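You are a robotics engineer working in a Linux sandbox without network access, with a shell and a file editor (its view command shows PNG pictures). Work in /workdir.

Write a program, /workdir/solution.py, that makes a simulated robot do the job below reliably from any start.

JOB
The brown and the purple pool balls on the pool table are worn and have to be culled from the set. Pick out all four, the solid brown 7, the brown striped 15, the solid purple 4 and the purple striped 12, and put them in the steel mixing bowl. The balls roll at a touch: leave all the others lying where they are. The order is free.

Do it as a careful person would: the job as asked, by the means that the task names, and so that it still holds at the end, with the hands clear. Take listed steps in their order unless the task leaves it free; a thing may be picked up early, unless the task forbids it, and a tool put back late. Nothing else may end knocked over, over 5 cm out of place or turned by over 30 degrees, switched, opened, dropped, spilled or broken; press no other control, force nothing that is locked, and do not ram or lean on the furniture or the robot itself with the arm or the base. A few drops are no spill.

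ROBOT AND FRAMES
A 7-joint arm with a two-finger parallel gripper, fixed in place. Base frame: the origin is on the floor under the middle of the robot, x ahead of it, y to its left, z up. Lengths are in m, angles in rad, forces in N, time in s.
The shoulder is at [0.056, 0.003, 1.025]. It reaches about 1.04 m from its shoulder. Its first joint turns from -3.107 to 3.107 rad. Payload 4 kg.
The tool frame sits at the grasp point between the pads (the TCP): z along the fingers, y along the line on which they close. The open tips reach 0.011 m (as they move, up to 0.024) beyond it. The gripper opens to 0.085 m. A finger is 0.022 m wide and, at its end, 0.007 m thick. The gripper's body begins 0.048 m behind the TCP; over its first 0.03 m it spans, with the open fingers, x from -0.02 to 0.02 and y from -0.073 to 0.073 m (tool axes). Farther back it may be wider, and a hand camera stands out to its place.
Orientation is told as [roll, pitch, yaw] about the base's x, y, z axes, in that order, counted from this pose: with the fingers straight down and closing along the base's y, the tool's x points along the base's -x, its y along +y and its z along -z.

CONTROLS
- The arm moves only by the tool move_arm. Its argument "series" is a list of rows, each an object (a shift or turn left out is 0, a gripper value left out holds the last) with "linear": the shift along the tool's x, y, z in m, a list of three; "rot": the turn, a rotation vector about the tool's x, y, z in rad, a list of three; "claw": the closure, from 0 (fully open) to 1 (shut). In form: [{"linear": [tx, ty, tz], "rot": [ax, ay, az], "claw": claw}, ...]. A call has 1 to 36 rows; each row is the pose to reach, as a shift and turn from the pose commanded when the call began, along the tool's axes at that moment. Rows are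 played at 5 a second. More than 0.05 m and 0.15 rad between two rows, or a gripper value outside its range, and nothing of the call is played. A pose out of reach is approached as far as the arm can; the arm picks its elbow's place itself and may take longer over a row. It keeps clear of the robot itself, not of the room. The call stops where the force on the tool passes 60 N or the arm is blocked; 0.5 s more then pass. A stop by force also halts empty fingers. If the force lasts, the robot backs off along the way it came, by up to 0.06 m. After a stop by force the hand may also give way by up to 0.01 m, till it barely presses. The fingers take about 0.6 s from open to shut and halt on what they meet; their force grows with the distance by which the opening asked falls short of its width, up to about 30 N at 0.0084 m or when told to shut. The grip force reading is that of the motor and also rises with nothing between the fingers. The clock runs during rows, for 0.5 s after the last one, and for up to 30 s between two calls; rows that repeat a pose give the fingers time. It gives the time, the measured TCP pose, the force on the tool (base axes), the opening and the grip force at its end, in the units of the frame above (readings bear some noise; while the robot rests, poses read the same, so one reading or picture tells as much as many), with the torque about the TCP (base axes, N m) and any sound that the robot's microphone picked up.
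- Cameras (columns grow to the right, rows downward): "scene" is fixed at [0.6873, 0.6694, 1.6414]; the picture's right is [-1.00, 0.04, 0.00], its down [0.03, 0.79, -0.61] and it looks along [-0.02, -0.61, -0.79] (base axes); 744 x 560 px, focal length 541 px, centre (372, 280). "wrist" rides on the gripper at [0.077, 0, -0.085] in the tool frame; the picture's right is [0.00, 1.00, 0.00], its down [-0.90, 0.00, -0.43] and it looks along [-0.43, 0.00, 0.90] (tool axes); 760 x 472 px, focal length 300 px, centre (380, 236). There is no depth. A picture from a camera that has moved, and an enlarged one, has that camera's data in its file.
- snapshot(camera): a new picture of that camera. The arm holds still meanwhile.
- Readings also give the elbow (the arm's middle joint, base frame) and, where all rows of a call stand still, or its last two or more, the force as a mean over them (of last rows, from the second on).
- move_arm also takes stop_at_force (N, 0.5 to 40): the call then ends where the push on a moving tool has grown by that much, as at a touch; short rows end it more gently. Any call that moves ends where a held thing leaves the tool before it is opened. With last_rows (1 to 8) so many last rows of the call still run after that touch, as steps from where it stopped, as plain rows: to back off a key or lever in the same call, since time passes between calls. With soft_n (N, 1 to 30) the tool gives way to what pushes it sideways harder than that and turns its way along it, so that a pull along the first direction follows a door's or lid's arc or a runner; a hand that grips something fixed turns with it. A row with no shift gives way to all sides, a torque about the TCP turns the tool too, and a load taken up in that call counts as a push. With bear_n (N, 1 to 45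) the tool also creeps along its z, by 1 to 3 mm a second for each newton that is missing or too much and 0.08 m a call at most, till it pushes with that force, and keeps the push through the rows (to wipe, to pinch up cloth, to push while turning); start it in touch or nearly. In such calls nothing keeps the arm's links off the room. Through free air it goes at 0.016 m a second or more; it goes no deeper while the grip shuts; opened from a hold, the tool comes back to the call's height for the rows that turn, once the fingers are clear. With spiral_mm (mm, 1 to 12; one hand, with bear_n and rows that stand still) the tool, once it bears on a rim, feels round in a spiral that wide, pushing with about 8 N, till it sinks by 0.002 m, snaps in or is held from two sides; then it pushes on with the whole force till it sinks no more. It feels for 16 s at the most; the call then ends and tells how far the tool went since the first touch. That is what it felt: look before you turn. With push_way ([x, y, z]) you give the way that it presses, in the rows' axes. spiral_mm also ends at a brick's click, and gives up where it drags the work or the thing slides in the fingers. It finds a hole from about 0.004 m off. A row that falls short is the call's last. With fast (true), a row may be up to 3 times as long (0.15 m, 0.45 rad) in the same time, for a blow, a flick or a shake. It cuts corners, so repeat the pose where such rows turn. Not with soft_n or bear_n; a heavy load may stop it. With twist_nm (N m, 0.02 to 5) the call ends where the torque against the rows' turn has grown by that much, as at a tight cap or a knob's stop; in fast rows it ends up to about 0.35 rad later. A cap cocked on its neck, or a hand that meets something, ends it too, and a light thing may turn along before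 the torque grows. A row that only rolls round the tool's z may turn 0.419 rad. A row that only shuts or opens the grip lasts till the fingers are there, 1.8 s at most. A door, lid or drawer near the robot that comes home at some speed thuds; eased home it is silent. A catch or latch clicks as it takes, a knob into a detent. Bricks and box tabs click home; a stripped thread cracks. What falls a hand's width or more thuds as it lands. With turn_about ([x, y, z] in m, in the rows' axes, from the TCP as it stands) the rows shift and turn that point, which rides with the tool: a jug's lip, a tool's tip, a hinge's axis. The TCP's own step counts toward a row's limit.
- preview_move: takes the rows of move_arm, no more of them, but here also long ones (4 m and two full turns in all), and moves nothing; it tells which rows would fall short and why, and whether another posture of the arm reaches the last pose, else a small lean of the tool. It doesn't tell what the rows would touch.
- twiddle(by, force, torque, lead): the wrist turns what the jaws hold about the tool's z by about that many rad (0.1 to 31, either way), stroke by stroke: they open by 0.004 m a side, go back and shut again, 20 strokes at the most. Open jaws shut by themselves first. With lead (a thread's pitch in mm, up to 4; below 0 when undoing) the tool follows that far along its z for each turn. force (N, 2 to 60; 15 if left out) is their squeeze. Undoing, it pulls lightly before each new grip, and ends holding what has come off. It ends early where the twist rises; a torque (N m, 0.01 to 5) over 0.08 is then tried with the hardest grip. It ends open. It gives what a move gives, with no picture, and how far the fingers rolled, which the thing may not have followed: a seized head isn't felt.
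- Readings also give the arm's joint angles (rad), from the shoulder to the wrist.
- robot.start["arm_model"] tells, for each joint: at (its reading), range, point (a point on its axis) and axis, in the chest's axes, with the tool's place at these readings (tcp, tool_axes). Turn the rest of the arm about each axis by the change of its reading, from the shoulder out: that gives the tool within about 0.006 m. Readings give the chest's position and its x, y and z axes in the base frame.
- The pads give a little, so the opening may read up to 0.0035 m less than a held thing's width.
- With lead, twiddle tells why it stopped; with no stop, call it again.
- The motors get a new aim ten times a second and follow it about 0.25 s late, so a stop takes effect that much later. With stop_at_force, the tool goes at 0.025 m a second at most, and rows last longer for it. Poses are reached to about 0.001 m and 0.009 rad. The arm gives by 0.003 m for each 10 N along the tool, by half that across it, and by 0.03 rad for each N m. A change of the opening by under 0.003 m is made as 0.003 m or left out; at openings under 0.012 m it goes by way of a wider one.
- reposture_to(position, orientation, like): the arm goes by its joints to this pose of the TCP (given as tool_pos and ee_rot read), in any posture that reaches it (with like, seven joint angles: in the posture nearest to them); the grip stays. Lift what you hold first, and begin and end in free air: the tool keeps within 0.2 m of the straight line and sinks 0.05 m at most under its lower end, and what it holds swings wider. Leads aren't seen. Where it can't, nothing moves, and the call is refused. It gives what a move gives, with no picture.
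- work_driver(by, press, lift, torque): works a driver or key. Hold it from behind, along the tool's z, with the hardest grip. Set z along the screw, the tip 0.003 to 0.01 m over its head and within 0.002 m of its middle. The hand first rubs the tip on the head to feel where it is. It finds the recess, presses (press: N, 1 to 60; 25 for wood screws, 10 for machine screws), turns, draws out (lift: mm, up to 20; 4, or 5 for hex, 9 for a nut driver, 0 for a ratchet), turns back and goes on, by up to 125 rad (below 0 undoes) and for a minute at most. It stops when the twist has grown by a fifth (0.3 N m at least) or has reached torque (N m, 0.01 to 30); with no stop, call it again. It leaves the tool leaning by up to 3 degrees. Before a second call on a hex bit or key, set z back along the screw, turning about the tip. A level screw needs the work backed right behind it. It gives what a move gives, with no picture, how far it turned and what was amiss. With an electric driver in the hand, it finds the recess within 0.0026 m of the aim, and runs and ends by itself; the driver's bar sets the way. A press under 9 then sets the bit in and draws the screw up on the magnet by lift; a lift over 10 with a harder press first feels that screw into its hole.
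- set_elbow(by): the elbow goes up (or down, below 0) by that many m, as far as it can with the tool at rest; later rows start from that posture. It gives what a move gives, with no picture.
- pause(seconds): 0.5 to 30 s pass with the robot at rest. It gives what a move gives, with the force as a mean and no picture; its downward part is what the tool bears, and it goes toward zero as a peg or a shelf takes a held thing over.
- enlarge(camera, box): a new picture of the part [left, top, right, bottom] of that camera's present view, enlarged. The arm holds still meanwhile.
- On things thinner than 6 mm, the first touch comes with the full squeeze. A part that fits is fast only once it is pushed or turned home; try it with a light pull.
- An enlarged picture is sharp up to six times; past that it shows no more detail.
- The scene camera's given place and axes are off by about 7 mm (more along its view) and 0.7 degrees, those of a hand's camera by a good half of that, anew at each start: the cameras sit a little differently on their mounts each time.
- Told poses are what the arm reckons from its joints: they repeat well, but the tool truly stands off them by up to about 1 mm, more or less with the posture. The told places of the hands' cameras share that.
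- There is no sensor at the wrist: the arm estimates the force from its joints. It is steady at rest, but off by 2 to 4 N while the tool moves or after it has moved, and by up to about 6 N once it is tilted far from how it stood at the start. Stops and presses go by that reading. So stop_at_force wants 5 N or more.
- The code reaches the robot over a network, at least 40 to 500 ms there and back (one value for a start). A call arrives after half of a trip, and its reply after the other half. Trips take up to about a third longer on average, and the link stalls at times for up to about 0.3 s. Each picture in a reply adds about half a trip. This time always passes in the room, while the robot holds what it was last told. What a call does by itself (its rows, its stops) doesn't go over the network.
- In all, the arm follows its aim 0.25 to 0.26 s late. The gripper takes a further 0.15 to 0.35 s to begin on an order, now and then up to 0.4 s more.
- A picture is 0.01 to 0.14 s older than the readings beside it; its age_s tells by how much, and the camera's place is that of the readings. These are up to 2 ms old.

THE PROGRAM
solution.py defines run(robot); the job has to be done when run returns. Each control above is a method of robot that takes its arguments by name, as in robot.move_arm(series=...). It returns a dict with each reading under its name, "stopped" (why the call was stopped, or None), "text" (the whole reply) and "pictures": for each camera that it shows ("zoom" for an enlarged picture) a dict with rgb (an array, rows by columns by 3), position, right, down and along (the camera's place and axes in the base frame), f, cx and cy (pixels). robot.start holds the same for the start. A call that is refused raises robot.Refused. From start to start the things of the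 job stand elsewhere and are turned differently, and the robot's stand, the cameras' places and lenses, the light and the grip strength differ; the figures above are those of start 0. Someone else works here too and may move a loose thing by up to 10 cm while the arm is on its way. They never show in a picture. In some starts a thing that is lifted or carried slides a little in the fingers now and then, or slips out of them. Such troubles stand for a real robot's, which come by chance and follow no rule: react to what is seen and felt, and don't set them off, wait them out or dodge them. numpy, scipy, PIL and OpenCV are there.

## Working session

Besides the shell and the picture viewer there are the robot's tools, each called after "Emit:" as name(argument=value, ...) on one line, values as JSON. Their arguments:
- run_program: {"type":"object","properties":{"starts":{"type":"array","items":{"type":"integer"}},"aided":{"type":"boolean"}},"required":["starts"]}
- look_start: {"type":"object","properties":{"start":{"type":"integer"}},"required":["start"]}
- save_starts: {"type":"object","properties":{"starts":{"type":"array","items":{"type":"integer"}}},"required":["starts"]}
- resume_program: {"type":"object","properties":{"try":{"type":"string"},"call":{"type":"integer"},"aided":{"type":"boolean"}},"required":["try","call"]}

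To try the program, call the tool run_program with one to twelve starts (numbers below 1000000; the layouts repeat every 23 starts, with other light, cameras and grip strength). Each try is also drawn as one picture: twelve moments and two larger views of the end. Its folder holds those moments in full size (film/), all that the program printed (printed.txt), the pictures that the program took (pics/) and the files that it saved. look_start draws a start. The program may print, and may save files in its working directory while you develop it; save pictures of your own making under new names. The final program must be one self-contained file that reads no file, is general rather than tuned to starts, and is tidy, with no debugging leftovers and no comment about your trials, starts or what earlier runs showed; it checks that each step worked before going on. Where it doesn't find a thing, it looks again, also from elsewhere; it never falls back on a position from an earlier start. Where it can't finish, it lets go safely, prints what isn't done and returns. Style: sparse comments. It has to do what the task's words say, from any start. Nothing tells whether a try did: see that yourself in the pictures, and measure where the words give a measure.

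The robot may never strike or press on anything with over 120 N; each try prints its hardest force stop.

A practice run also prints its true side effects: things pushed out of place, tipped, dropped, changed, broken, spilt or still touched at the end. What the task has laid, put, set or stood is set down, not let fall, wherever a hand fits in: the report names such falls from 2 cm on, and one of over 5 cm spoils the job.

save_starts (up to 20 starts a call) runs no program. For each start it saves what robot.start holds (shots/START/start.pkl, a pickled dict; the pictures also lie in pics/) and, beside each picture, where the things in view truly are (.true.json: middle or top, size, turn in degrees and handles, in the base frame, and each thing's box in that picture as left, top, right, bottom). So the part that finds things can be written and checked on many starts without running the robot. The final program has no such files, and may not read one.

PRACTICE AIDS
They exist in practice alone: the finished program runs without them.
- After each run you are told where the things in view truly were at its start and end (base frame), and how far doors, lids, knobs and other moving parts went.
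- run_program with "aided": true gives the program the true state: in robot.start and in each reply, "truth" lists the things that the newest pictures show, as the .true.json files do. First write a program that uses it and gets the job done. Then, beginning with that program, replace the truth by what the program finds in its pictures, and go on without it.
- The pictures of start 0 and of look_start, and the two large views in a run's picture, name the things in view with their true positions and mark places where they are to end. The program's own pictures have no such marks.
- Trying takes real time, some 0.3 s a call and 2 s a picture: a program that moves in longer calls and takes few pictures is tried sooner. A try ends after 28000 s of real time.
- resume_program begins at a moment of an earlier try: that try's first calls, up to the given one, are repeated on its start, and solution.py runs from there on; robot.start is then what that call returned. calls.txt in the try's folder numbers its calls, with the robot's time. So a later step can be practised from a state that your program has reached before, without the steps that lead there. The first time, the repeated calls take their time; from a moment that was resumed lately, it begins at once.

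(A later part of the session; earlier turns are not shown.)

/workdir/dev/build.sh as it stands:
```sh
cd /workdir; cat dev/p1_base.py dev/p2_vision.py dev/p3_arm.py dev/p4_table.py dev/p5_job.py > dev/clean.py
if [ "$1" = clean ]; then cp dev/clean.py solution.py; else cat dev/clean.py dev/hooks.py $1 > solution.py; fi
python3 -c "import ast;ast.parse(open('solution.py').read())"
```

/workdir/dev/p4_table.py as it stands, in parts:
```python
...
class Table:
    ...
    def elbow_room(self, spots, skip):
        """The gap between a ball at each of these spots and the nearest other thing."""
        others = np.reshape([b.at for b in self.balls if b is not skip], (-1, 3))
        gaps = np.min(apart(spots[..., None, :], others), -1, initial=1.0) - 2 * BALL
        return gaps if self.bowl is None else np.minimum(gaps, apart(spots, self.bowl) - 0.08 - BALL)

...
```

```bash
cd /workdir && cat dev/p5_job.py
```

```text
class Grasp:
    """A way to take a ball: the tool's axes and where the ball's middle lies in them."""

    def __init__(self, job, ball, firm):
        self.firm, table, arm = firm, job.table, job.arm
        free = table.elbow_room(ball.at, ball) > 0.03
        self.opening = 2 * BALL + (0.014 if free else 0.007)
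        self.exit = 0.05 * UP if firm else self.way_out(table, arm, ball)
        opened, shut = Hand(self.opening), Hand(2 * BALL)
        ahead = arm.heading(ball.at)

        def poses(x):
            axes = hand_axes(ahead + x[:, 0], x[:, 1], x[:, 2])
            seat = np.column_stack([x[:, 3], np.zeros(len(x)), shut.tip - x[:, 4]])
            return ball.at - (axes @ seat[..., None])[..., 0], axes, seat

        def room(at, axes):
            back = np.array([0, 0.015, 0.035])[:, None, None] * axes[..., 2]
            out = np.array([0.002, 0.015, 0.03])[:, None, None] * unit(self.exit)
            return np.min([table.room(at - back, axes[None], opened, ball).min(0),
                           table.room(at + out, axes[None], shut, ball).min(0),
                           table.forearm_room(arm.wrist(at, axes), arm.shoulder)], 0)

        def score(x):
            at, axes, _ = poses(x)
            bite = np.minimum(0.011 - np.abs(x[:, 3]), x[:, 4])
            worth = np.minimum(room(at, axes), 0.012 if firm else bite + 0.003) + 0.15 * bite
            awkward = 0.001 * (x[:, 0] ** 2 + x[:, 2] ** 2 + (x[:, 1] - 0.35) ** 2) - 0.1 * firm * x[:, 4]
            return worth - awkward - 2 * np.maximum(0, arm.overreach(at, axes))

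        side, least, most = (0.002, 0.010, 0.016) if firm else (0.009, 0.002, 0.012)
        best = optimise(score, [-0.9, 0, -1.5, -side, least], [0.9, 1.33, 1.5, side, most], 14 if free else 30)[None]
        at, axes, seat = poses(best)
        self.axes, self.seat = axes[0], seat[0]
        self.room = room(at, axes)[0] - 2 * max(0.0, arm.overreach(at, axes)[0] - 0.003)

    @staticmethod
    def way_out(table, arm, ball):
        """A level shift that brings the ball into the open without nearing its neighbours."""
        ways = level_way(np.radians(np.arange(0, 360, 3)))
        best = []
        for length in (0.07, 0.1):
            path = ball.at + np.linspace(0.008, length, 12)[:, None, None] * ways
            gaps = table.elbow_room(path, ball)
            further = apart(path[-1], arm.shoulder) - apart(ball.at, arm.shoulder)
            worth = np.minimum(gaps.min(0), 0.01) + 0.05 * np.minimum(gaps[-1], 0.05) - 0.01 * further
            best.append((worth.max(), length * ways[worth.argmax()]))
        return max(best, key=lambda b: b[0])[1] + 0.004 * UP

    def pose(self, centre, back=0.0):
        return centre - self.axes @ (self.seat + [0, 0, back]), self.axes


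class Job:
    def __init__(self, robot):
        self.robot, self.arm, self.table = robot, Arm(robot), Table()
        self.mount = np.zeros(6)
        self.held = None
        self.in_bowl = []

    # Looking

    def picture(self):
        view = View(self.robot.snapshot(camera="wrist")["pictures"]["wrist"])
        self.prepare(view)
        return view

    def prepare(self, view):
        view.correct(self.mount)
        view.hidden[:] = 0
        at, axes = view.tool()
        for solid in Hand(self.arm.opening).solids[:12]:
            view.hide(at + solid @ axes.T, 4 if self.mount.any() else 16)

    def look(self):
        view = self.picture()
        self.table.spot_bowl(view)
        self.table.absorb(view, self.table.register(view, self.table.sightings(view)))
        self.arm.anchor(view.tool()[0])
        return view

    def look_from_afar(self, picture=None):
        """Rough places of the coloured balls, from the fixed camera."""
        view = View(picture or self.robot.snapshot(camera="scene")["pictures"]["scene"])
        if self.table.bowl is None:
            self.table.spot_bowl(view)
        return [s for s in self.table.sightings(view)
                if s.colour != "plain" and s.support > 0.6 and 0.35 < apart(s.at, self.arm.shoulder) < 1.2]

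    def overview(self, heading):
        spot = np.append(self.arm.shoulder[:2], self.table.level) + 0.78 * level_way(heading)
        return self.arm.sight(spot, 0.52, heading, 0.6)

    def get_bearings(self):
        arm, table = self.arm, self.table
        rough = [s.at for s in self.look_from_afar(self.robot.start["pictures"]["scene"])]
        headings = [arm.heading(np.median(rough, 0))] if rough else []
        for heading in headings + [0.0, 0.7, -0.7, 1.4, -1.4]:
            arm.posture(*self.overview(heading))
            views = [self.picture()]
            self.fit_pads(views)
            table.spot_bowl(views[0])
            found = table.sightings(views[0])
            if len(found) >= 5:
                break
        else:
            raise Trouble("the pool balls were not found")
        table.absorb(views[0], found)
        middle = np.median([s.at for s in found], 0)
        heading = arm.heading(middle)
        middle -= 0.07 * level_way(heading)
        for distance, tilt, roll in ((0.36, 0.3, 1.2), (0.36, 0.3, -1.2), (0.3, 0.85, 0.0)):
            self.travel(arm.sight(middle, distance, heading, tilt, roll))
            views.append(self.picture())
        for _ in range(2):
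            self.fit_pads(views)
            self.adjust(views)
        self.fit_pads(views)
        table.spot_bowl(views[0])

    def fit_pads(self, views):
        grey = np.median([v.smooth.mean(-1) for v in views], 0)
        self.mount[:3] -= pad_offset(views[0], grey) @ CAMERA_AXES
        for view in views:
            self.prepare(view)

    def adjust(self, views):
        """Fit the camera's turn on its mount, the table's height and the balls' places to all views."""
        table, seen = self.table, []
        found = [table.sightings(view) for view in views]
        table.balls = []
        for k, sightings in enumerate(found):
            table.absorb(views[k], sightings)
        for k, sightings in enumerate(found):
            seen += [(k, table.balls.index(b), s) for s in sightings if (b := table.match(s, 0.012))]
        count = len(views)

        def misses(p):
            errors, places = p[4:4 + 3 * count].reshape(-1, 3), p[4 + 3 * count:].reshape(-1, 2)
            axes = [v.told_axes @ turn(p[:3]) for v in views]
            return np.concatenate([s.misses(np.append(places[b], p[3]), views[k].at + errors[k], axes[k])
                                   for k, b, s in seen] + [p[:3] / 0.01, errors.ravel() / 0.001])

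        first = np.concatenate([self.mount[3:], [table.level], np.zeros(3 * count)] + [b.at[:2] for b in table.balls])
        best = least_squares(misses, first, loss="soft_l1", x_scale=0.001, max_nfev=12).x
        self.mount[3:], table.level = best[:3], best[3]
        for ball, place in zip(table.balls, best[4 + 3 * count:].reshape(-1, 2)):
            ball.at = np.append(place, table.level)
        table.cloth_tone = cloth_tone(views[-1])

    def search(self):
        """Look again for what is missing: where the fixed camera suggests, then all round."""
        arm, table = self.arm, self.table
        hints = [s.at for s in self.look_from_afar() if s.colour in WANTED]
        middle = arm.heading(np.median([b.at for b in table.balls], 0)) if table.balls else 0.0
        poses = [arm.sight(spot, 0.36, arm.heading(spot), 0.85) for spot in hints]
        for pose in poses + [self.overview(middle + d) for d in (0, 0.5, 1.0, -0.5, -1.0)]:
            self.travel(pose)
            self.look()
            if table.bowl is not None and len(self.targets()) + len(self.in_bowl) >= sum(WANTED.values()):
                return

    def targets(self):
        chosen = []
        for colour, number in WANTED.items():
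            balls = sorted((b for b in self.table.balls if b.colour == colour), key=lambda b: -b.votes[colour])
            chosen += balls[:max(0, number - self.in_bowl.count(colour))]
        return chosen

    def ball_in_hand(self, view):
        at, axes = view.tool()
        shifts = [(0, 0, 0)] + [(x, 0, z) for x in (-0.006, 0, 0.006) for z in (-0.005, 0.003, 0.011)]
        for shift in shifts:
            s = Sighting(view, at + axes @ (self.held + shift))
            if s.support > 0.6:
                self.held = (s.by_size - at) @ axes * [1, 0, 1]
                break
        view.hide(view.outline(at + axes @ self.held, [1.03])[:, 0], 3)

    def look_into_bowl(self):
        """The balls in the bowl, seen from over its near side."""
        arm, table = self.arm, self.table
        for distance, roll in ((0.29, 0.0), (0.29, 0.0), (0.36, 0.0), (0.45, 0.0), (0.36, 0.7)):
            before = table.bowl
            floor = np.append(before[:2], table.level)
            self.travel(arm.sight(floor, distance, arm.heading(floor), 0.33, roll, above=0.28))
            view = self.picture()
            if self.held is not None:
                self.ball_in_hand(view)
            if table.spot_bowl(view) and apart(table.bowl, before) < 0.025:
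                arm.anchor(view.tool()[0])
                return self.balls_in_bowl(view)
        table.bowl = None
        raise Trouble("the bowl is not where it was")

    def balls_in_bowl(self, view):
        table, found = self.table, []
        for lift in (0.008, 0.028, 0.05):
            found += find_balls(view, table.level + lift, cloth=table.cloth_tone, within=table.bowl)
        balls = []
        for s in sorted(found, key=lambda s: -s.quality):
            if s.colour != "plain" and all(np.linalg.norm(s.by_size - o.by_size) > 1.6 * BALL for o in balls):
                balls.append(s)
        return balls

    # Moving

    def check_hold(self):
        if self.held is not None and self.arm.opening < 2 * BALL - 0.009:
            self.held = None
            raise Trouble("the ball slipped out of the fingers")

    def go(self, *poses, **options):
        why = self.arm.move(*poses, **options)
        if why and self.held is not None:
            self.arm.pause(0.5)
        self.check_hold()
        return why

    def route(self, goal):
        """The lowest way to the goal that keeps well clear of everything."""
        arm, table, hand = self.arm, self.table, Hand(self.arm.opening)
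        routes = []
        for height in table.cloth + np.array([0, 0.12, 0.16, 0.19, 0.23, 0.28]):
            vias = [arm.within_reach(np.append(at[:2], max(at[2], height)), axes) for at, axes in (arm.aim, goal)]
            steps = [arm.within_reach(*p) for p in arm.steps(vias, 0.03)] + [goal]
            at, axes = (np.array(part) for part in zip(arm.aim, *arm.steps(steps, 0.015)))
            gaps = np.minimum(table.room(at, axes, hand, held=self.held),
                              table.forearm_room(arm.wrist(at, axes), arm.shoulder))
            way = np.append(0, np.cumsum(np.linalg.norm(np.diff(at, axis=0), axis=1)))
            needed = np.min([gaps[0] + 0.2 * way, gaps[-1] + 0.2 * (way[-1] - way), 0.03 + 0 * way], 0)
            routes.append(((gaps - needed).min(), steps))
            if routes[-1][0] > -0.003:
                break
        return max(routes, key=lambda r: r[0])[1]

    def travel(self, goal, **options):
        arm = self.arm
        if self.go(*self.route(goal), **options):
            height = self.table.cloth + 0.27
            self.go(arm.within_reach(np.append(arm.at[:2], max(arm.at[2], height)), arm.axes))
            arm.posture(*arm.within_reach(np.append(goal[0][:2], max(goal[0][2], height)), goal[1]))
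            self.check_hold()
            if why := self.go(*self.route(goal), **options):
                raise Trouble(f"the arm could not get there: {why}")
        arm.keep_elbow_up()

    # The steps of the job

    def choose(self):
        """The target that is safest to take next, and how."""
        table, plans = self.table, []
        for ball in sorted(self.targets(), key=lambda b: (-min(table.elbow_room(b.at, b), 0.03).round(2),
                                                          apart(b.at, self.arm.shoulder))):
            for firm, enough in ((True, 0.006), (False, 0.004)):
                grasp = Grasp(self, ball, firm)
                if grasp.room > enough:
                    return ball, grasp
                plans.append((ball, grasp))
        ball, grasp = max(plans, key=lambda plan: plan[1].room)
        if grasp.room < 0.001:
            raise Trouble(f"the {ball.colour} ball cannot be reached without touching others")
        return ball, grasp

    def still_there(self, ball, place):
        view = self.look()
        if ball not in self.table.balls or ball.sighting.view is not view or apart(ball.at, place) > 0.005:
            raise Trouble(f"the {ball.colour} ball is not where it was")

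    def take(self, ball, grasp):
        arm, table = self.arm, self.table
        place = ball.at.copy()
        self.travel(grasp.pose(ball.at, 0.055), opening=grasp.opening, settle=2)
        self.still_there(ball, place)
        if ball.colour not in WANTED:
            raise Trouble("from close by, that ball has another colour")
        at, axes = grasp.pose(ball.at)
        path = at - np.linspace(0, 0.055, 12)[:, None] * axes[:, 2]
        if table.room(path, axes[None], Hand(grasp.opening), ball).min() < min(grasp.room - 0.002, 0.004):
            raise Trouble("something is in the way of the fingers")
        try:
            if why := arm.move((at, axes), speed=0.04, settle=2, stop_at_force=12):
                raise Trouble(f"the reach for the ball stopped: {why}")
            for _ in range(2):
                self.look()
                if ball not in table.balls or apart(ball.at, place) > 0.006:
                    raise Trouble(f"the {ball.colour} ball is not where it was")
                if np.linalg.norm(arm.at - grasp.pose(ball.at)[0]) < (0.0025 if grasp.firm else 0.0012):
                    break
                arm.move(grasp.pose(ball.at), settle=2)
            arm.set_opening(2 * BALL - 0.002, wait=1)
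            arm.set_opening(2 * BALL - 0.014)
            if not 2 * BALL - 0.007 < arm.opening < 2 * BALL + 0.004:
                raise Trouble("the fingers did not close on the ball")
        except Trouble:
            self.let_go(grasp.opening, -0.055 * axes[:, 2])
            raise
        self.held = (ball.at - arm.at) @ arm.axes * [1, 0, 1]
        table.balls.remove(ball)

    def let_go(self, opening, retreat):
        arm = self.arm
        self.held = None
        arm.set_opening(opening)
        arm.move(arm.within_reach(arm.aim[0] + retreat, arm.aim[1]), speed=0.08)

    def draw_out(self, ball, grasp):
        """Bring a pinched ball into the open just over the cloth, and set it down there."""
        arm = self.arm
        at, axes = arm.aim
        lifted = at + grasp.exit[2] * UP
        self.go((lifted, axes), (at + grasp.exit, axes), speed=0.05)
        self.ball_in_hand(self.picture())
        centre = arm.at + arm.axes @ self.held
        self.go((arm.aim[0] + (self.table.level - 0.0007 - centre[2]) * UP, axes), speed=0.02, settle=2)
        self.let_go(grasp.opening, -0.055 * axes[:, 2])
        ball.at, ball.weight = np.append(centre[:2], self.table.level), 0.0
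        self.table.balls.append(ball)
        self.look()

    def plan_release(self, inside):
        """The lowest free spot in the bowl that the hand can bring the ball to."""
        arm, table, hand = self.arm, self.table, Hand(2 * BALL + 0.007)
        ahead, rim = arm.heading(table.bowl), ring(table.bowl, [RIM_RADIUS - 0.003], 48)[:, 0]

        def poses(x):
            spot = table.bowl + x[:, :1] * level_way(x[:, 1])
            spot[:, 2] = table.resting_height(spot, inside)
            axes = hand_axes(ahead + x[:, 2], x[:, 3], x[:, 4])
            return spot - axes @ self.held, axes, spot

        def score(x):
            at, axes, spot = poses(x)
            corners = at[:, None] + hand.corners @ axes.transpose(0, 2, 1)
            floor = table.cloth + np.interp(apart(corners, table.bowl), *BOWL_WALL.T, right=0)
            wall = np.minimum(0.6 * (corners[..., 2] - floor).min(1), hand.distance(in_tool(rim, at, axes)).min(1) - 0.008)
            wall = np.minimum(wall, table.forearm_room(arm.wrist(at, axes), arm.shoulder))
            worth = 3 * np.minimum(wall - 0.005, 0) - spot[:, 2] + 0.04 * np.minimum(x[:, 0], 0.04)
            if len(inside):
                worth += np.minimum(hand.distance(in_tool(inside, at, axes)).min(1) - BALL - 0.002, 0)
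                worth -= 0.03 * apart(spot[:, None], inside).min(1)
            worth += 0.001 * np.cos(x[:, 1] - ahead) - 0.001 * (x[:, 2] ** 2 + x[:, 4] ** 2 + (x[:, 3] - 0.3) ** 2)
            return worth - 3 * np.maximum(0, arm.overreach(at + 0.04 * UP, axes))

        at, axes, _ = poses(optimise(score, [0, -4, -0.5, 0, -1.5], [0.065, 4, 0.5, 0.9, 1.5], 30)[None])
        return at[0], axes[0]

    def put_in_bowl(self, colour):
        arm, table = self.arm, self.table
        inside = np.reshape([s.by_size for s in self.look_into_bowl()], (-1, 3))
        at, axes = self.plan_release(inside)
        over = arm.within_reach(np.append(at[:2], table.bowl[2] + 0.055), axes)
        why = self.go(over, arm.within_reach(at + 0.045 * UP, axes), speed=0.12)
        why = why or self.go((at + 0.001 * UP, axes), speed=0.04, stop_at_force=7)
        self.let_go(2 * BALL + 0.007, 0.04 * UP)
        self.in_bowl.append(colour)
        arm.move(over)

    def cull_one(self):
        ball, grasp = self.choose()
        self.take(ball, grasp)
        if grasp.firm:
            self.go(self.arm.within_reach(self.arm.aim[0] + grasp.exit, self.arm.aim[1]), speed=0.08)
            self.put_in_bowl(ball.colour)
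        else:
            self.draw_out(ball, grasp)

    def count_bowl(self):
        self.in_bowl = [s.colour for s in self.look_into_bowl()]

    def missing(self):
        return [c for c, number in WANTED.items() for _ in range(number - self.in_bowl.count(c))]

    def work(self):
        self.get_bearings()
        for _ in range(16):
            try:
                if self.table.bowl is None or len(self.targets()) < len(self.missing()):
                    self.search()
                if self.table.bowl is None:
                    raise Trouble("the bowl was not found")
                if self.targets():
                    self.cull_one()
                if not self.targets():
                    self.count_bowl()
                    if not self.missing():
                        return
            except Trouble as trouble:
                print(f"Looking again: {trouble}.")
                self.arm.pause(2)


def run(robot):
    job = Job(robot)
    job.work()
    print("Missing:", job.missing())
```

```bash
cd /workdir && python3 - <<'E'
p='dev/p5_job.py'; s=open(p).read()
s=s.replace("(-min(table.elbow_room(b.at, b), 0.03).round(2),","(-round(min(table.elbow_room(b.at, b), 0.03), 2),")
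open(p,'w').write(s)
E
bash dev/build.sh
```

```text
(no output)
```

Emit:
run_program(starts=[0], aided=true)

```text
start 0: the program ran to its end; ended at 201 s after 80 calls; force stops 0; side effects: none; picture: runs/008_start0/film.png
truly, at the start (base frame, m): pool ball middle [0.742, -0.095, 0.799], turned -107.0 degrees; mixing bowl top [0.711, 0.388, 0.774], turned -98.0 degrees; pool ball middle [0.803, -0.244, 0.799], turned -91.0 degrees; pool ball middle [0.958, -0.059, 0.799], turned 67.0 degrees; pool ball middle [0.989, -0.006, 0.799], turned -50.0 degrees
truly, at the end (base frame, m): pool ball middle [0.746, 0.412, 0.803], turned -73.0 degrees; mixing bowl top [0.711, 0.388, 0.774], turned -98.0 degrees; pool ball middle [0.689, 0.415, 0.803], turned -59.0 degrees; pool ball middle [0.738, 0.355, 0.803], turned 121.0 degrees; pool ball middle [0.681, 0.358, 0.803], turned -19.0 degrees; steel mixing bowl middle [0.711, 0.388, 0.832], turned -98.0 degrees; table brush middle [0.75, 0.7, 0.791], turned -90.0 degrees
Missing: []
```

```bash
cd /workdir; cat runs/008_start0/trace.txt; ls runs/008_start0 runs/008_start0/pics
```

```text
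[  1   8.4] reposture_to
[  8  24.4] get_bearings mount [-0.1  1.9  7.5  1.8 -1.9  1.9] level 0.7981 balls 15 ['blu', 'blu', 'bro', 'bro', 'gre', 'gre', 'ora', 'ora', 'pla', 'pur', 'pur', 'red', 'red', 'yel', 'yel'] bowl [710.5 386.5 892.5] cpu 9.5
[  8  24.4] choose brown [742.1 -95.8] firm True room 12.2 seat [0.  0.  3.7] ang [-8. 15. -0.] exit [ 0.  0. 50.] cpu 0.2
[ 10  35.7] look n 2/15 bias [-0.6 -0.5 -0.5] at [726.1 -94.  853.5] moved [] cpu 0.2
[ 12  39.9] look n 1/15 bias [-0.  -0.7 -0.5] at [741.7 -95.2 801.9] moved [] cpu 0.2
[ 14  44.0] take held [-0.5  0.   4.1] err [-0.5  0.   0.4] w 0.0567 q [-0.059, 0.946, 0.175, 1.201, -0.222, 0.742, 0.157] cpu 0.4
[ 17  51.1] ball_in_hand held [-1.2  0.   5.8] w 0.0567 cpu 0.0
[ 17  51.1] look_into_bowl bowl [709.7 386.5] [] cpu 0.3
[ 17  51.1] plan_release spot [31.3 19.7 32.6] ang [31. 21.  2.] cpu 0.4
[ 22  63.6] choose purple [ 803.1 -244.9] firm True room 12.3 seat [0.  0.  3.7] ang [-18.  14.   1.] exit [ 0.  0. 50.] cpu 0.2
[ 24  70.2] look n 2/14 bias [-0.2 -1.1  0.3] at [ 789.5 -240.5  855.3] moved [] cpu 0.2
[ 26  74.5] look n 1/14 bias [-0.  -1.2 -0.4] at [ 803.3 -245.3  802.2] moved [] cpu 0.2
[ 28  78.8] take held [-1.1  0.   3. ] err [-1.1  0.  -0.7] w 0.0567 q [-0.278, 1.232, 0.187, 0.541, -0.201, 1.126, 0.051] cpu 0.5
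[ 31  86.6] ball_in_hand held [-1.1 -0.   3.1] w 0.0567 cpu 0.0
[ 31  86.6] look_into_bowl bowl [710.  387.1] [('brown', [31.0, 20.0, 26.0], 0.62)] cpu 0.4
[ 31  86.6] plan_release spot [-25.2   5.5  32.6] ang [16. 16. 17.] cpu 0.4
[ 36  99.9] choose brown [958.8 -59.3] firm True room 8.3 seat [-1.9  0.   9.5] ang [ 12.  35. -22.] exit [ 0.  0. 50.] cpu 0.5
[ 38 106.1] look n 9/13 bias [ 0.  -0.4 -0.8] at [925.3 -65.2 851.9] moved [] cpu 0.4
[ 40 111.2] look n 8/13 bias [ 0.3 -0.3 -1.2] at [955.1 -59.5 806.9] moved [] cpu 0.3
[ 42 115.6] take held [-1.8 -0.   9.5] err [ 0.1 -0.   0. ] w 0.0567 q [-0.154, 1.403, -0.122, 0.284, -0.129, 0.883, 0.815] cpu 0.7
[ 45 123.0] ball_in_hand held [-2.3 -0.  10.3] w 0.0567 cpu 0.0
[ 45 123.0] look_into_bowl bowl [710.  387.1] [('purple', [-25.0, 9.0, 32.0], 0.82), ('brown', [32.0, 20.0, 28.0], 0.64)] cpu 0.3
[ 45 123.0] plan_release spot [ 13.4 -34.9  32.8] ang [ 53.  12. -38.] cpu 0.4
[ 50 136.7] choose purple [989.5  -6. ] firm False room 6.6 seat [-7.4  0.  16.1] ang [ 26.  46. -41.] exit [-100.    0.    4.] cpu 1.5
[ 52 143.7] look n 10/12 bias [ 0.1 -0.1 -0.9] at [946.  -20.7 851. ] moved [] cpu 0.4
[ 54 148.8] look n 8/12 bias [ 0.2  0.2 -0.8] at [980.3  -4.9 814.7] moved [] cpu 0.4
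[ 56 151.2] look n 8/12 bias [-0.1  0.1 -0.7] at [980.3  -5.  813.5] moved [] cpu 0.4
[ 58 155.5] take held [-7.6 -0.  16.4] err [-0.2 -0.   0.3] w 0.0571 q [-0.19, 1.459, -0.415, 0.288, -0.129, 0.768, 1.513] cpu 1.2
[ 60 158.7] ball_in_hand held [-8.4  0.  17.3] w 0.0571 cpu 0.0
[ 64 164.8] look n 11/12 bias [ 0.1  0.2 -1.2] at [844.1 -22.2 852.2] moved [] cpu 0.3
[ 64 164.8] choose purple [889.6  -6. ] firm True room 12.2 seat [-0.   0.   4.4] ang [ 4. 21.  1.] exit [ 0.  0. 50.] cpu 0.7
[ 66 170.7] look n 4/12 bias [-0.1 -0.4 -0.6] at [869.   -8.3 853.6] moved [] cpu 0.3
[ 68 175.0] look n 2/12 bias [ 0.  -0.1 -0.4] at [888.1  -5.9 802.8] moved [] cpu 0.2
[ 70 179.1] take held [-0.5  0.   5.1] err [-0.5  0.   0.8] w 0.0567 q [0.031, 1.306, 0.297, 0.408, -0.353, 1.084, 0.168] cpu 0.6
[ 73 186.2] ball_in_hand held [-3.2 -0.   9. ] w 0.0567 cpu 0.0
[ 73 186.2] look_into_bowl bowl [710.1 387.2] [('purple', [-25.0, 9.0, 32.0], 0.86), ('brown', [16.0, -36.0, 32.0], 0.86), ('brown', [32.0, 20.0, 29.0], 0.5)] cpu 0.4
[ 73 186.2] plan_release spot [-38.4 -44.4  51.5] ang [37.  6. -7.] cpu 0.4
[ 80 200.2] look_into_bowl bowl [710.  386.9] [('purple', [-22.0, 27.0, 33.0], 0.86), ('brown', [28.0, -32.0, 33.0], 0.81), ('purple', [-29.0, -29.0, 32.0], 0.75), ('brown', [36.0, 24.0, 32.0], 0.58)] cpu 0.4
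runs/008_start0:
calls.txt
film
film.png
log.pkl
pics
printed.txt
solution.py
trace.txt

runs/008_start0/pics:
000_scene.json
000_scene.png
000_wrist.json
000_wrist.png
003_wrist.json
003_wrist.png
006_wrist.json
006_wrist.png
009_wrist.json
009_wrist.png
011_wrist.json
011_wrist.png
014_wrist.json
014_wrist.png
016_wrist.json
016_wrist.png
023_wrist.json
023_wrist.png
033_wrist.json
033_wrist.png
035_wrist.json
035_wrist.png
042_wrist.json
042_wrist.png
052_wrist.json
052_wrist.png
054_wrist.json
054_wrist.png
061_wrist.json
061_wrist.png
070_wrist.json
070_wrist.png
072_wrist.json
072_wrist.png
074_wrist.json
074_wrist.png
079_wrist.json
079_wrist.png
084_wrist.json
084_wrist.png
087_wrist.json
087_wrist.png
089_wrist.json
089_wrist.png
095_wrist.json
095_wrist.png
103_wrist.json
103_wrist.png
```

View /workdir/runs/008_start0/film.png

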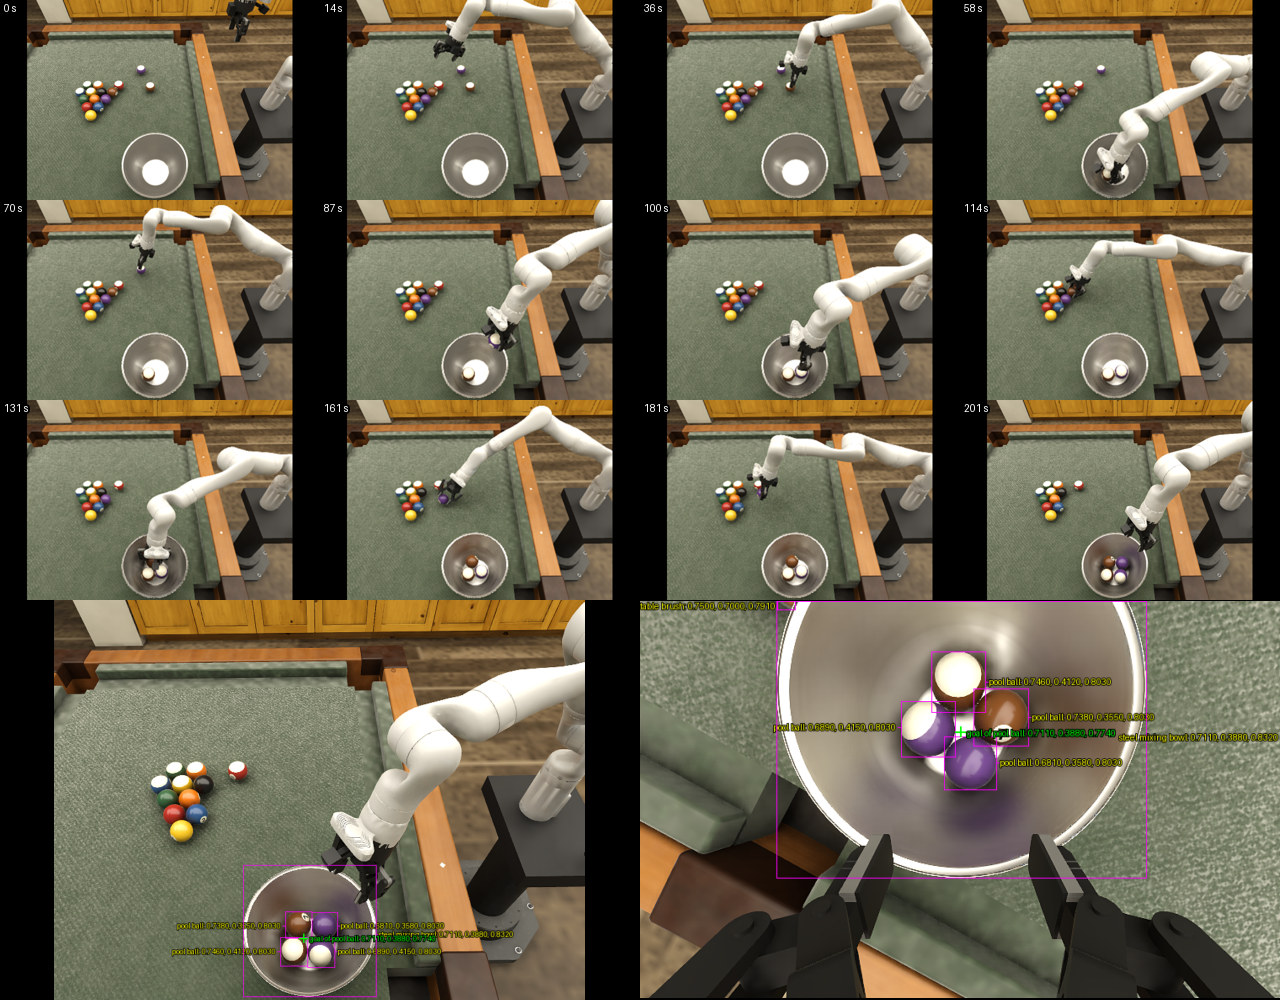

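Emit:
run_program(starts=[13,9,14,15,8,17], aided=true)

```text
start 13: the program ran to its end; ended at 151 s after 67 calls; force stops 0; side effects: none; picture: runs/009_start13/film.png
truly, at the start (base frame, m): pool ball middle [0.589, 0.434, 0.799], turned 3.0 degrees; mixing bowl top [0.331, 0.726, 0.774], turned -37.0 degrees; pool ball middle [0.821, 0.403, 0.799], turned -81.0 degrees; pool ball middle [0.79, 0.636, 0.799], turned 112.0 degrees; pool ball middle [0.774, 0.695, 0.799], turned -5.0 degrees
truly, at the end (base frame, m): pool ball middle [0.342, 0.751, 0.803], turned 24.0 degrees; pool ball middle [0.821, 0.403, 0.799], turned -81.0 degrees; pool ball middle [0.79, 0.636, 0.799], turned 112.0 degrees; pool ball middle [0.774, 0.695, 0.799], turned -5.0 degrees; pool ball middle [0.806, 0.577, 0.799], turned 17.0 degrees; pool ball middle [0.892, 0.664, 0.799], turned -81.0 degrees; pool ball middle [0.833, 0.68, 0.799], turned -131.0 degrees; pool ball middle [0.876, 0.723, 0.799], turned 168.0 degrees; pool ball middle [0.935, 0.707, 0.799], turned -162.0 degrees; pool ball middle [0.817, 0.739, 0.799], turned 157.0 degrees; pool ball middle [0.758, 0.754, 0.799], turned 95.0 degrees
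Looking again: the purple ball is not where it was.
Looking again: the purple ball is not where it was.
Looking again: the purple ball is not where it was.
Looking again: the purple ball is not where it was.
Looking again: the purple ball is not where it was.
Looking again: the purple ball is not where it was.
Looking again: the purple ball is not where it was.
Looking again: the purple ball is not where it was.
Looking again: the purple ball is not where it was.
Looking again: the purple ball is not where it was.
Looking again: the purple ball is not where it was.
Looking again: the purple ball is not where it was.
Looking again: the purple ball is not where it was.
Looking again: the purple ball is not where it was.
Looking again: the purple ball is not where it was.
Missing: ['brown', 'purple', 'purple']

start 9: the program ran to its end; ended at 237 s after 92 calls; force stops 0; side effects: none; picture: runs/009_start9/film.png
truly, at the start (base frame, m): pool ball middle [0.753, 0.013, 0.799], turned 115.0 degrees; mixing bowl top [0.731, 0.393, 0.774], turned -100.0 degrees; pool ball middle [0.843, -0.225, 0.799], turned -19.0 degrees; pool ball middle [1.008, -0.009, 0.799], turned 67.0 degrees; pool ball middle [1.039, 0.044, 0.799], turned -50.0 degrees
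truly, at the end (base frame, m): pool ball middle [0.729, 0.435, 0.803], turned 104.0 degrees; mixing bowl top [0.731, 0.393, 0.774], turned -100.0 degrees; pool ball middle [0.688, 0.394, 0.803], turned 30.0 degrees; pool ball middle [0.731, 0.355, 0.803], turned -163.0 degrees; pool ball middle [0.772, 0.396, 0.803], turned -38.0 degrees; steel mixing bowl middle [0.731, 0.393, 0.832], turned -100.0 degrees
Missing: []

start 14: the program ran to its end; ended at 205 s after 92 calls; force stops 0; side effects: none; picture: runs/009_start14/film.png
truly, at the start (base frame, m): pool ball middle [0.72, 0.017, 0.799], turned -158.0 degrees; mixing bowl top [0.672, 0.285, 0.774], turned -64.0 degrees; pool ball middle [0.825, -0.096, 0.799], turned 163.0 degrees; pool ball middle [1.008, -0.009, 0.799], turned 67.0 degrees; pool ball middle [1.039, 0.044, 0.799], turned -50.0 degrees; steel mixing bowl middle [0.672, 0.285, 0.832], turned -64.0 degrees
truly, at the end (base frame, m): pool ball middle [0.674, 0.328, 0.803], turned -149.0 degrees; mixing bowl top [0.672, 0.285, 0.774], turned -64.0 degrees; pool ball middle [0.63, 0.291, 0.803], turned 161.0 degrees; pool ball middle [0.665, 0.245, 0.803], turned 148.0 degrees; pool ball middle [0.715, 0.288, 0.803], turned -45.0 degrees; steel mixing bowl middle [0.672, 0.285, 0.832], turned -64.0 degrees
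Missing: []

start 15: the program ran to its end; ended at 185 s after 90 calls; force stops 0; side effects: none; picture: runs/009_start15/film.png
truly, at the start (base frame, m): pool ball middle [0.397, -0.586, 0.799], turned 140.0 degrees; mixing bowl top [0.692, -0.261, 0.774], turned -49.0 degrees; pool ball middle [0.378, -0.749, 0.799], turned 28.0 degrees; pool ball middle [0.565, -0.79, 0.799], turned 22.0 degrees; pool ball middle [0.625, -0.774, 0.799], turned -95.0 degrees
truly, at the end (base frame, m): pool ball middle [0.731, -0.271, 0.803], turned 173.0 degrees; mixing bowl top [0.692, -0.261, 0.774], turned -49.0 degrees; pool ball middle [0.682, -0.3, 0.803], turned 73.0 degrees; pool ball middle [0.704, -0.22, 0.803], turned 17.0 degrees; pool ball middle [0.653, -0.25, 0.803], turned -68.0 degrees; steel mixing bowl middle [0.692, -0.262, 0.832], turned -49.0 degrees; table brush middle [0.955, -0.106, 0.791], turned -135.0 degrees
Missing: []

start 8: the program ran to its end; ended at 204 s after 78 calls; force stops 0; side effects: none; picture: runs/009_start8/film.png
truly, at the start (base frame, m): pool ball middle [0.623, -0.113, 0.799], turned -63.0 degrees; mixing bowl top [0.569, 0.147, 0.774], turned -42.0 degrees; pool ball middle [0.809, -0.266, 0.799], turned -101.0 degrees; pool ball middle [0.908, -0.109, 0.799], turned 67.0 degrees; pool ball middle [0.939, -0.056, 0.799], turned -50.0 degrees; steel mixing bowl middle [0.569, 0.147, 0.832], turned -42.0 degrees
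truly, at the end (base frame, m): pool ball middle [0.611, 0.154, 0.803], turned -41.0 degrees; mixing bowl top [0.569, 0.147, 0.774], turned -42.0 degrees; pool ball middle [0.562, 0.186, 0.803], turned -86.0 degrees; pool ball middle [0.58, 0.106, 0.803], turned 92.0 degrees; pool ball middle [0.532, 0.136, 0.803], turned -47.0 degrees; steel mixing bowl middle [0.569, 0.147, 0.832], turned -42.0 degrees
Missing: []

start 17: the program crashed; ended at 86 s after 31 calls; force stops 0; side effects: pool ball is still touched; picture: runs/009_start17/film.png
truly, at the start (base frame, m): pool ball middle [0.702, -0.052, 0.799], turned -167.0 degrees; pool ball middle [0.779, -0.152, 0.799], turned -98.0 degrees; pool ball middle [0.836, -0.022, 0.799], turned -90.0 degrees; pool ball middle [0.939, -0.006, 0.799], turned -50.0 degrees
truly, at the end (base frame, m): pool ball middle [0.702, -0.052, 0.799], turned -167.0 degrees; mixing bowl top [0.705, 0.283, 0.774], turned -63.0 degrees; pool ball middle [0.733, 0.298, 0.803], turned -62.0 degrees; pool ball middle [0.621, 0.249, 0.976], turned -67.0 degrees; pool ball middle [0.939, -0.006, 0.799], turned -50.0 degrees; steel mixing bowl middle [0.705, 0.283, 0.832], turned -63.0 degrees; pool ball middle [0.97, 0.047, 0.799], turned 50.0 degrees; pool ball middle [1.0, 0.1, 0.799], turned -37.0 degrees
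n.from_matrix(hand_axes(h, t).T @ R).as_rotvec()[2]
  r = _umath_linalg.det(a, signature=signature)
Traceback (most recent call last):
  File "solution.py", line 1046, in run
    try: _run(Spy())
         ~~~~^^^^^^^
  File "solution.py", line 991, in run
    job.work()
    ~~~~~~~~^^
  File "solution.py", line 979, in work
    self.cull_one()
    ~~~~~~~~~~~~~^^
  File "solution.py", line 1018, in g
    try: r = f(self, *a, **k)
             ~^^^^^^^^^^^^^^^
  File "solution.py", line 960, in cull_one
    self.put_in_bowl(ball.colour)
    ~~~~~~~~~~~~~~~~^^^^^^^^^^^^^
  File "solution.py", line 1018, in g
    try: r = f(self, *a, **k)
             ~^^^^^^^^^^^^^^^
  File "solution.py", line 947, in put_in_bowl
    at, axes = self.plan_release(inside)
               ~~~~~~~~~~~~~~~~~^^^^^^^^
  File "solution.py", line 1022, in g
    m = after(self, r, *a, **k)
  File "solution.py", line 1043, in <lambda>
    wrap(Job, "plan_release", lambda j, r, ins: f"spot {mm(r[0] + r[1] @ j.held - [*j.table.bowl[:2], j.table.cloth])} ang {ang(j, r[1])}")
                                                                                                                            ~~~^^^^^^^^^
  File "solution.py", line 1028, in ang
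    z = R[:, 2]; h = np.arctan2(z[1], z[0]); t = np.arccos(-z[2]); r = Rotation.from_matrix(hand_axes(h, t).T @ R).as_rotvec()[2]
                                                                       ~~~~~~~~~~~~~~~~~~~~^^^^^^^^^^^^^^^^^^^^^^^
  File "scipy/spatial/transform/_rotation.pyx", line 1159, in scipy.spatial.transform._rotation.Rotation.from_matrix
numpy.linalg.LinAlgError: SVD did not converge
```

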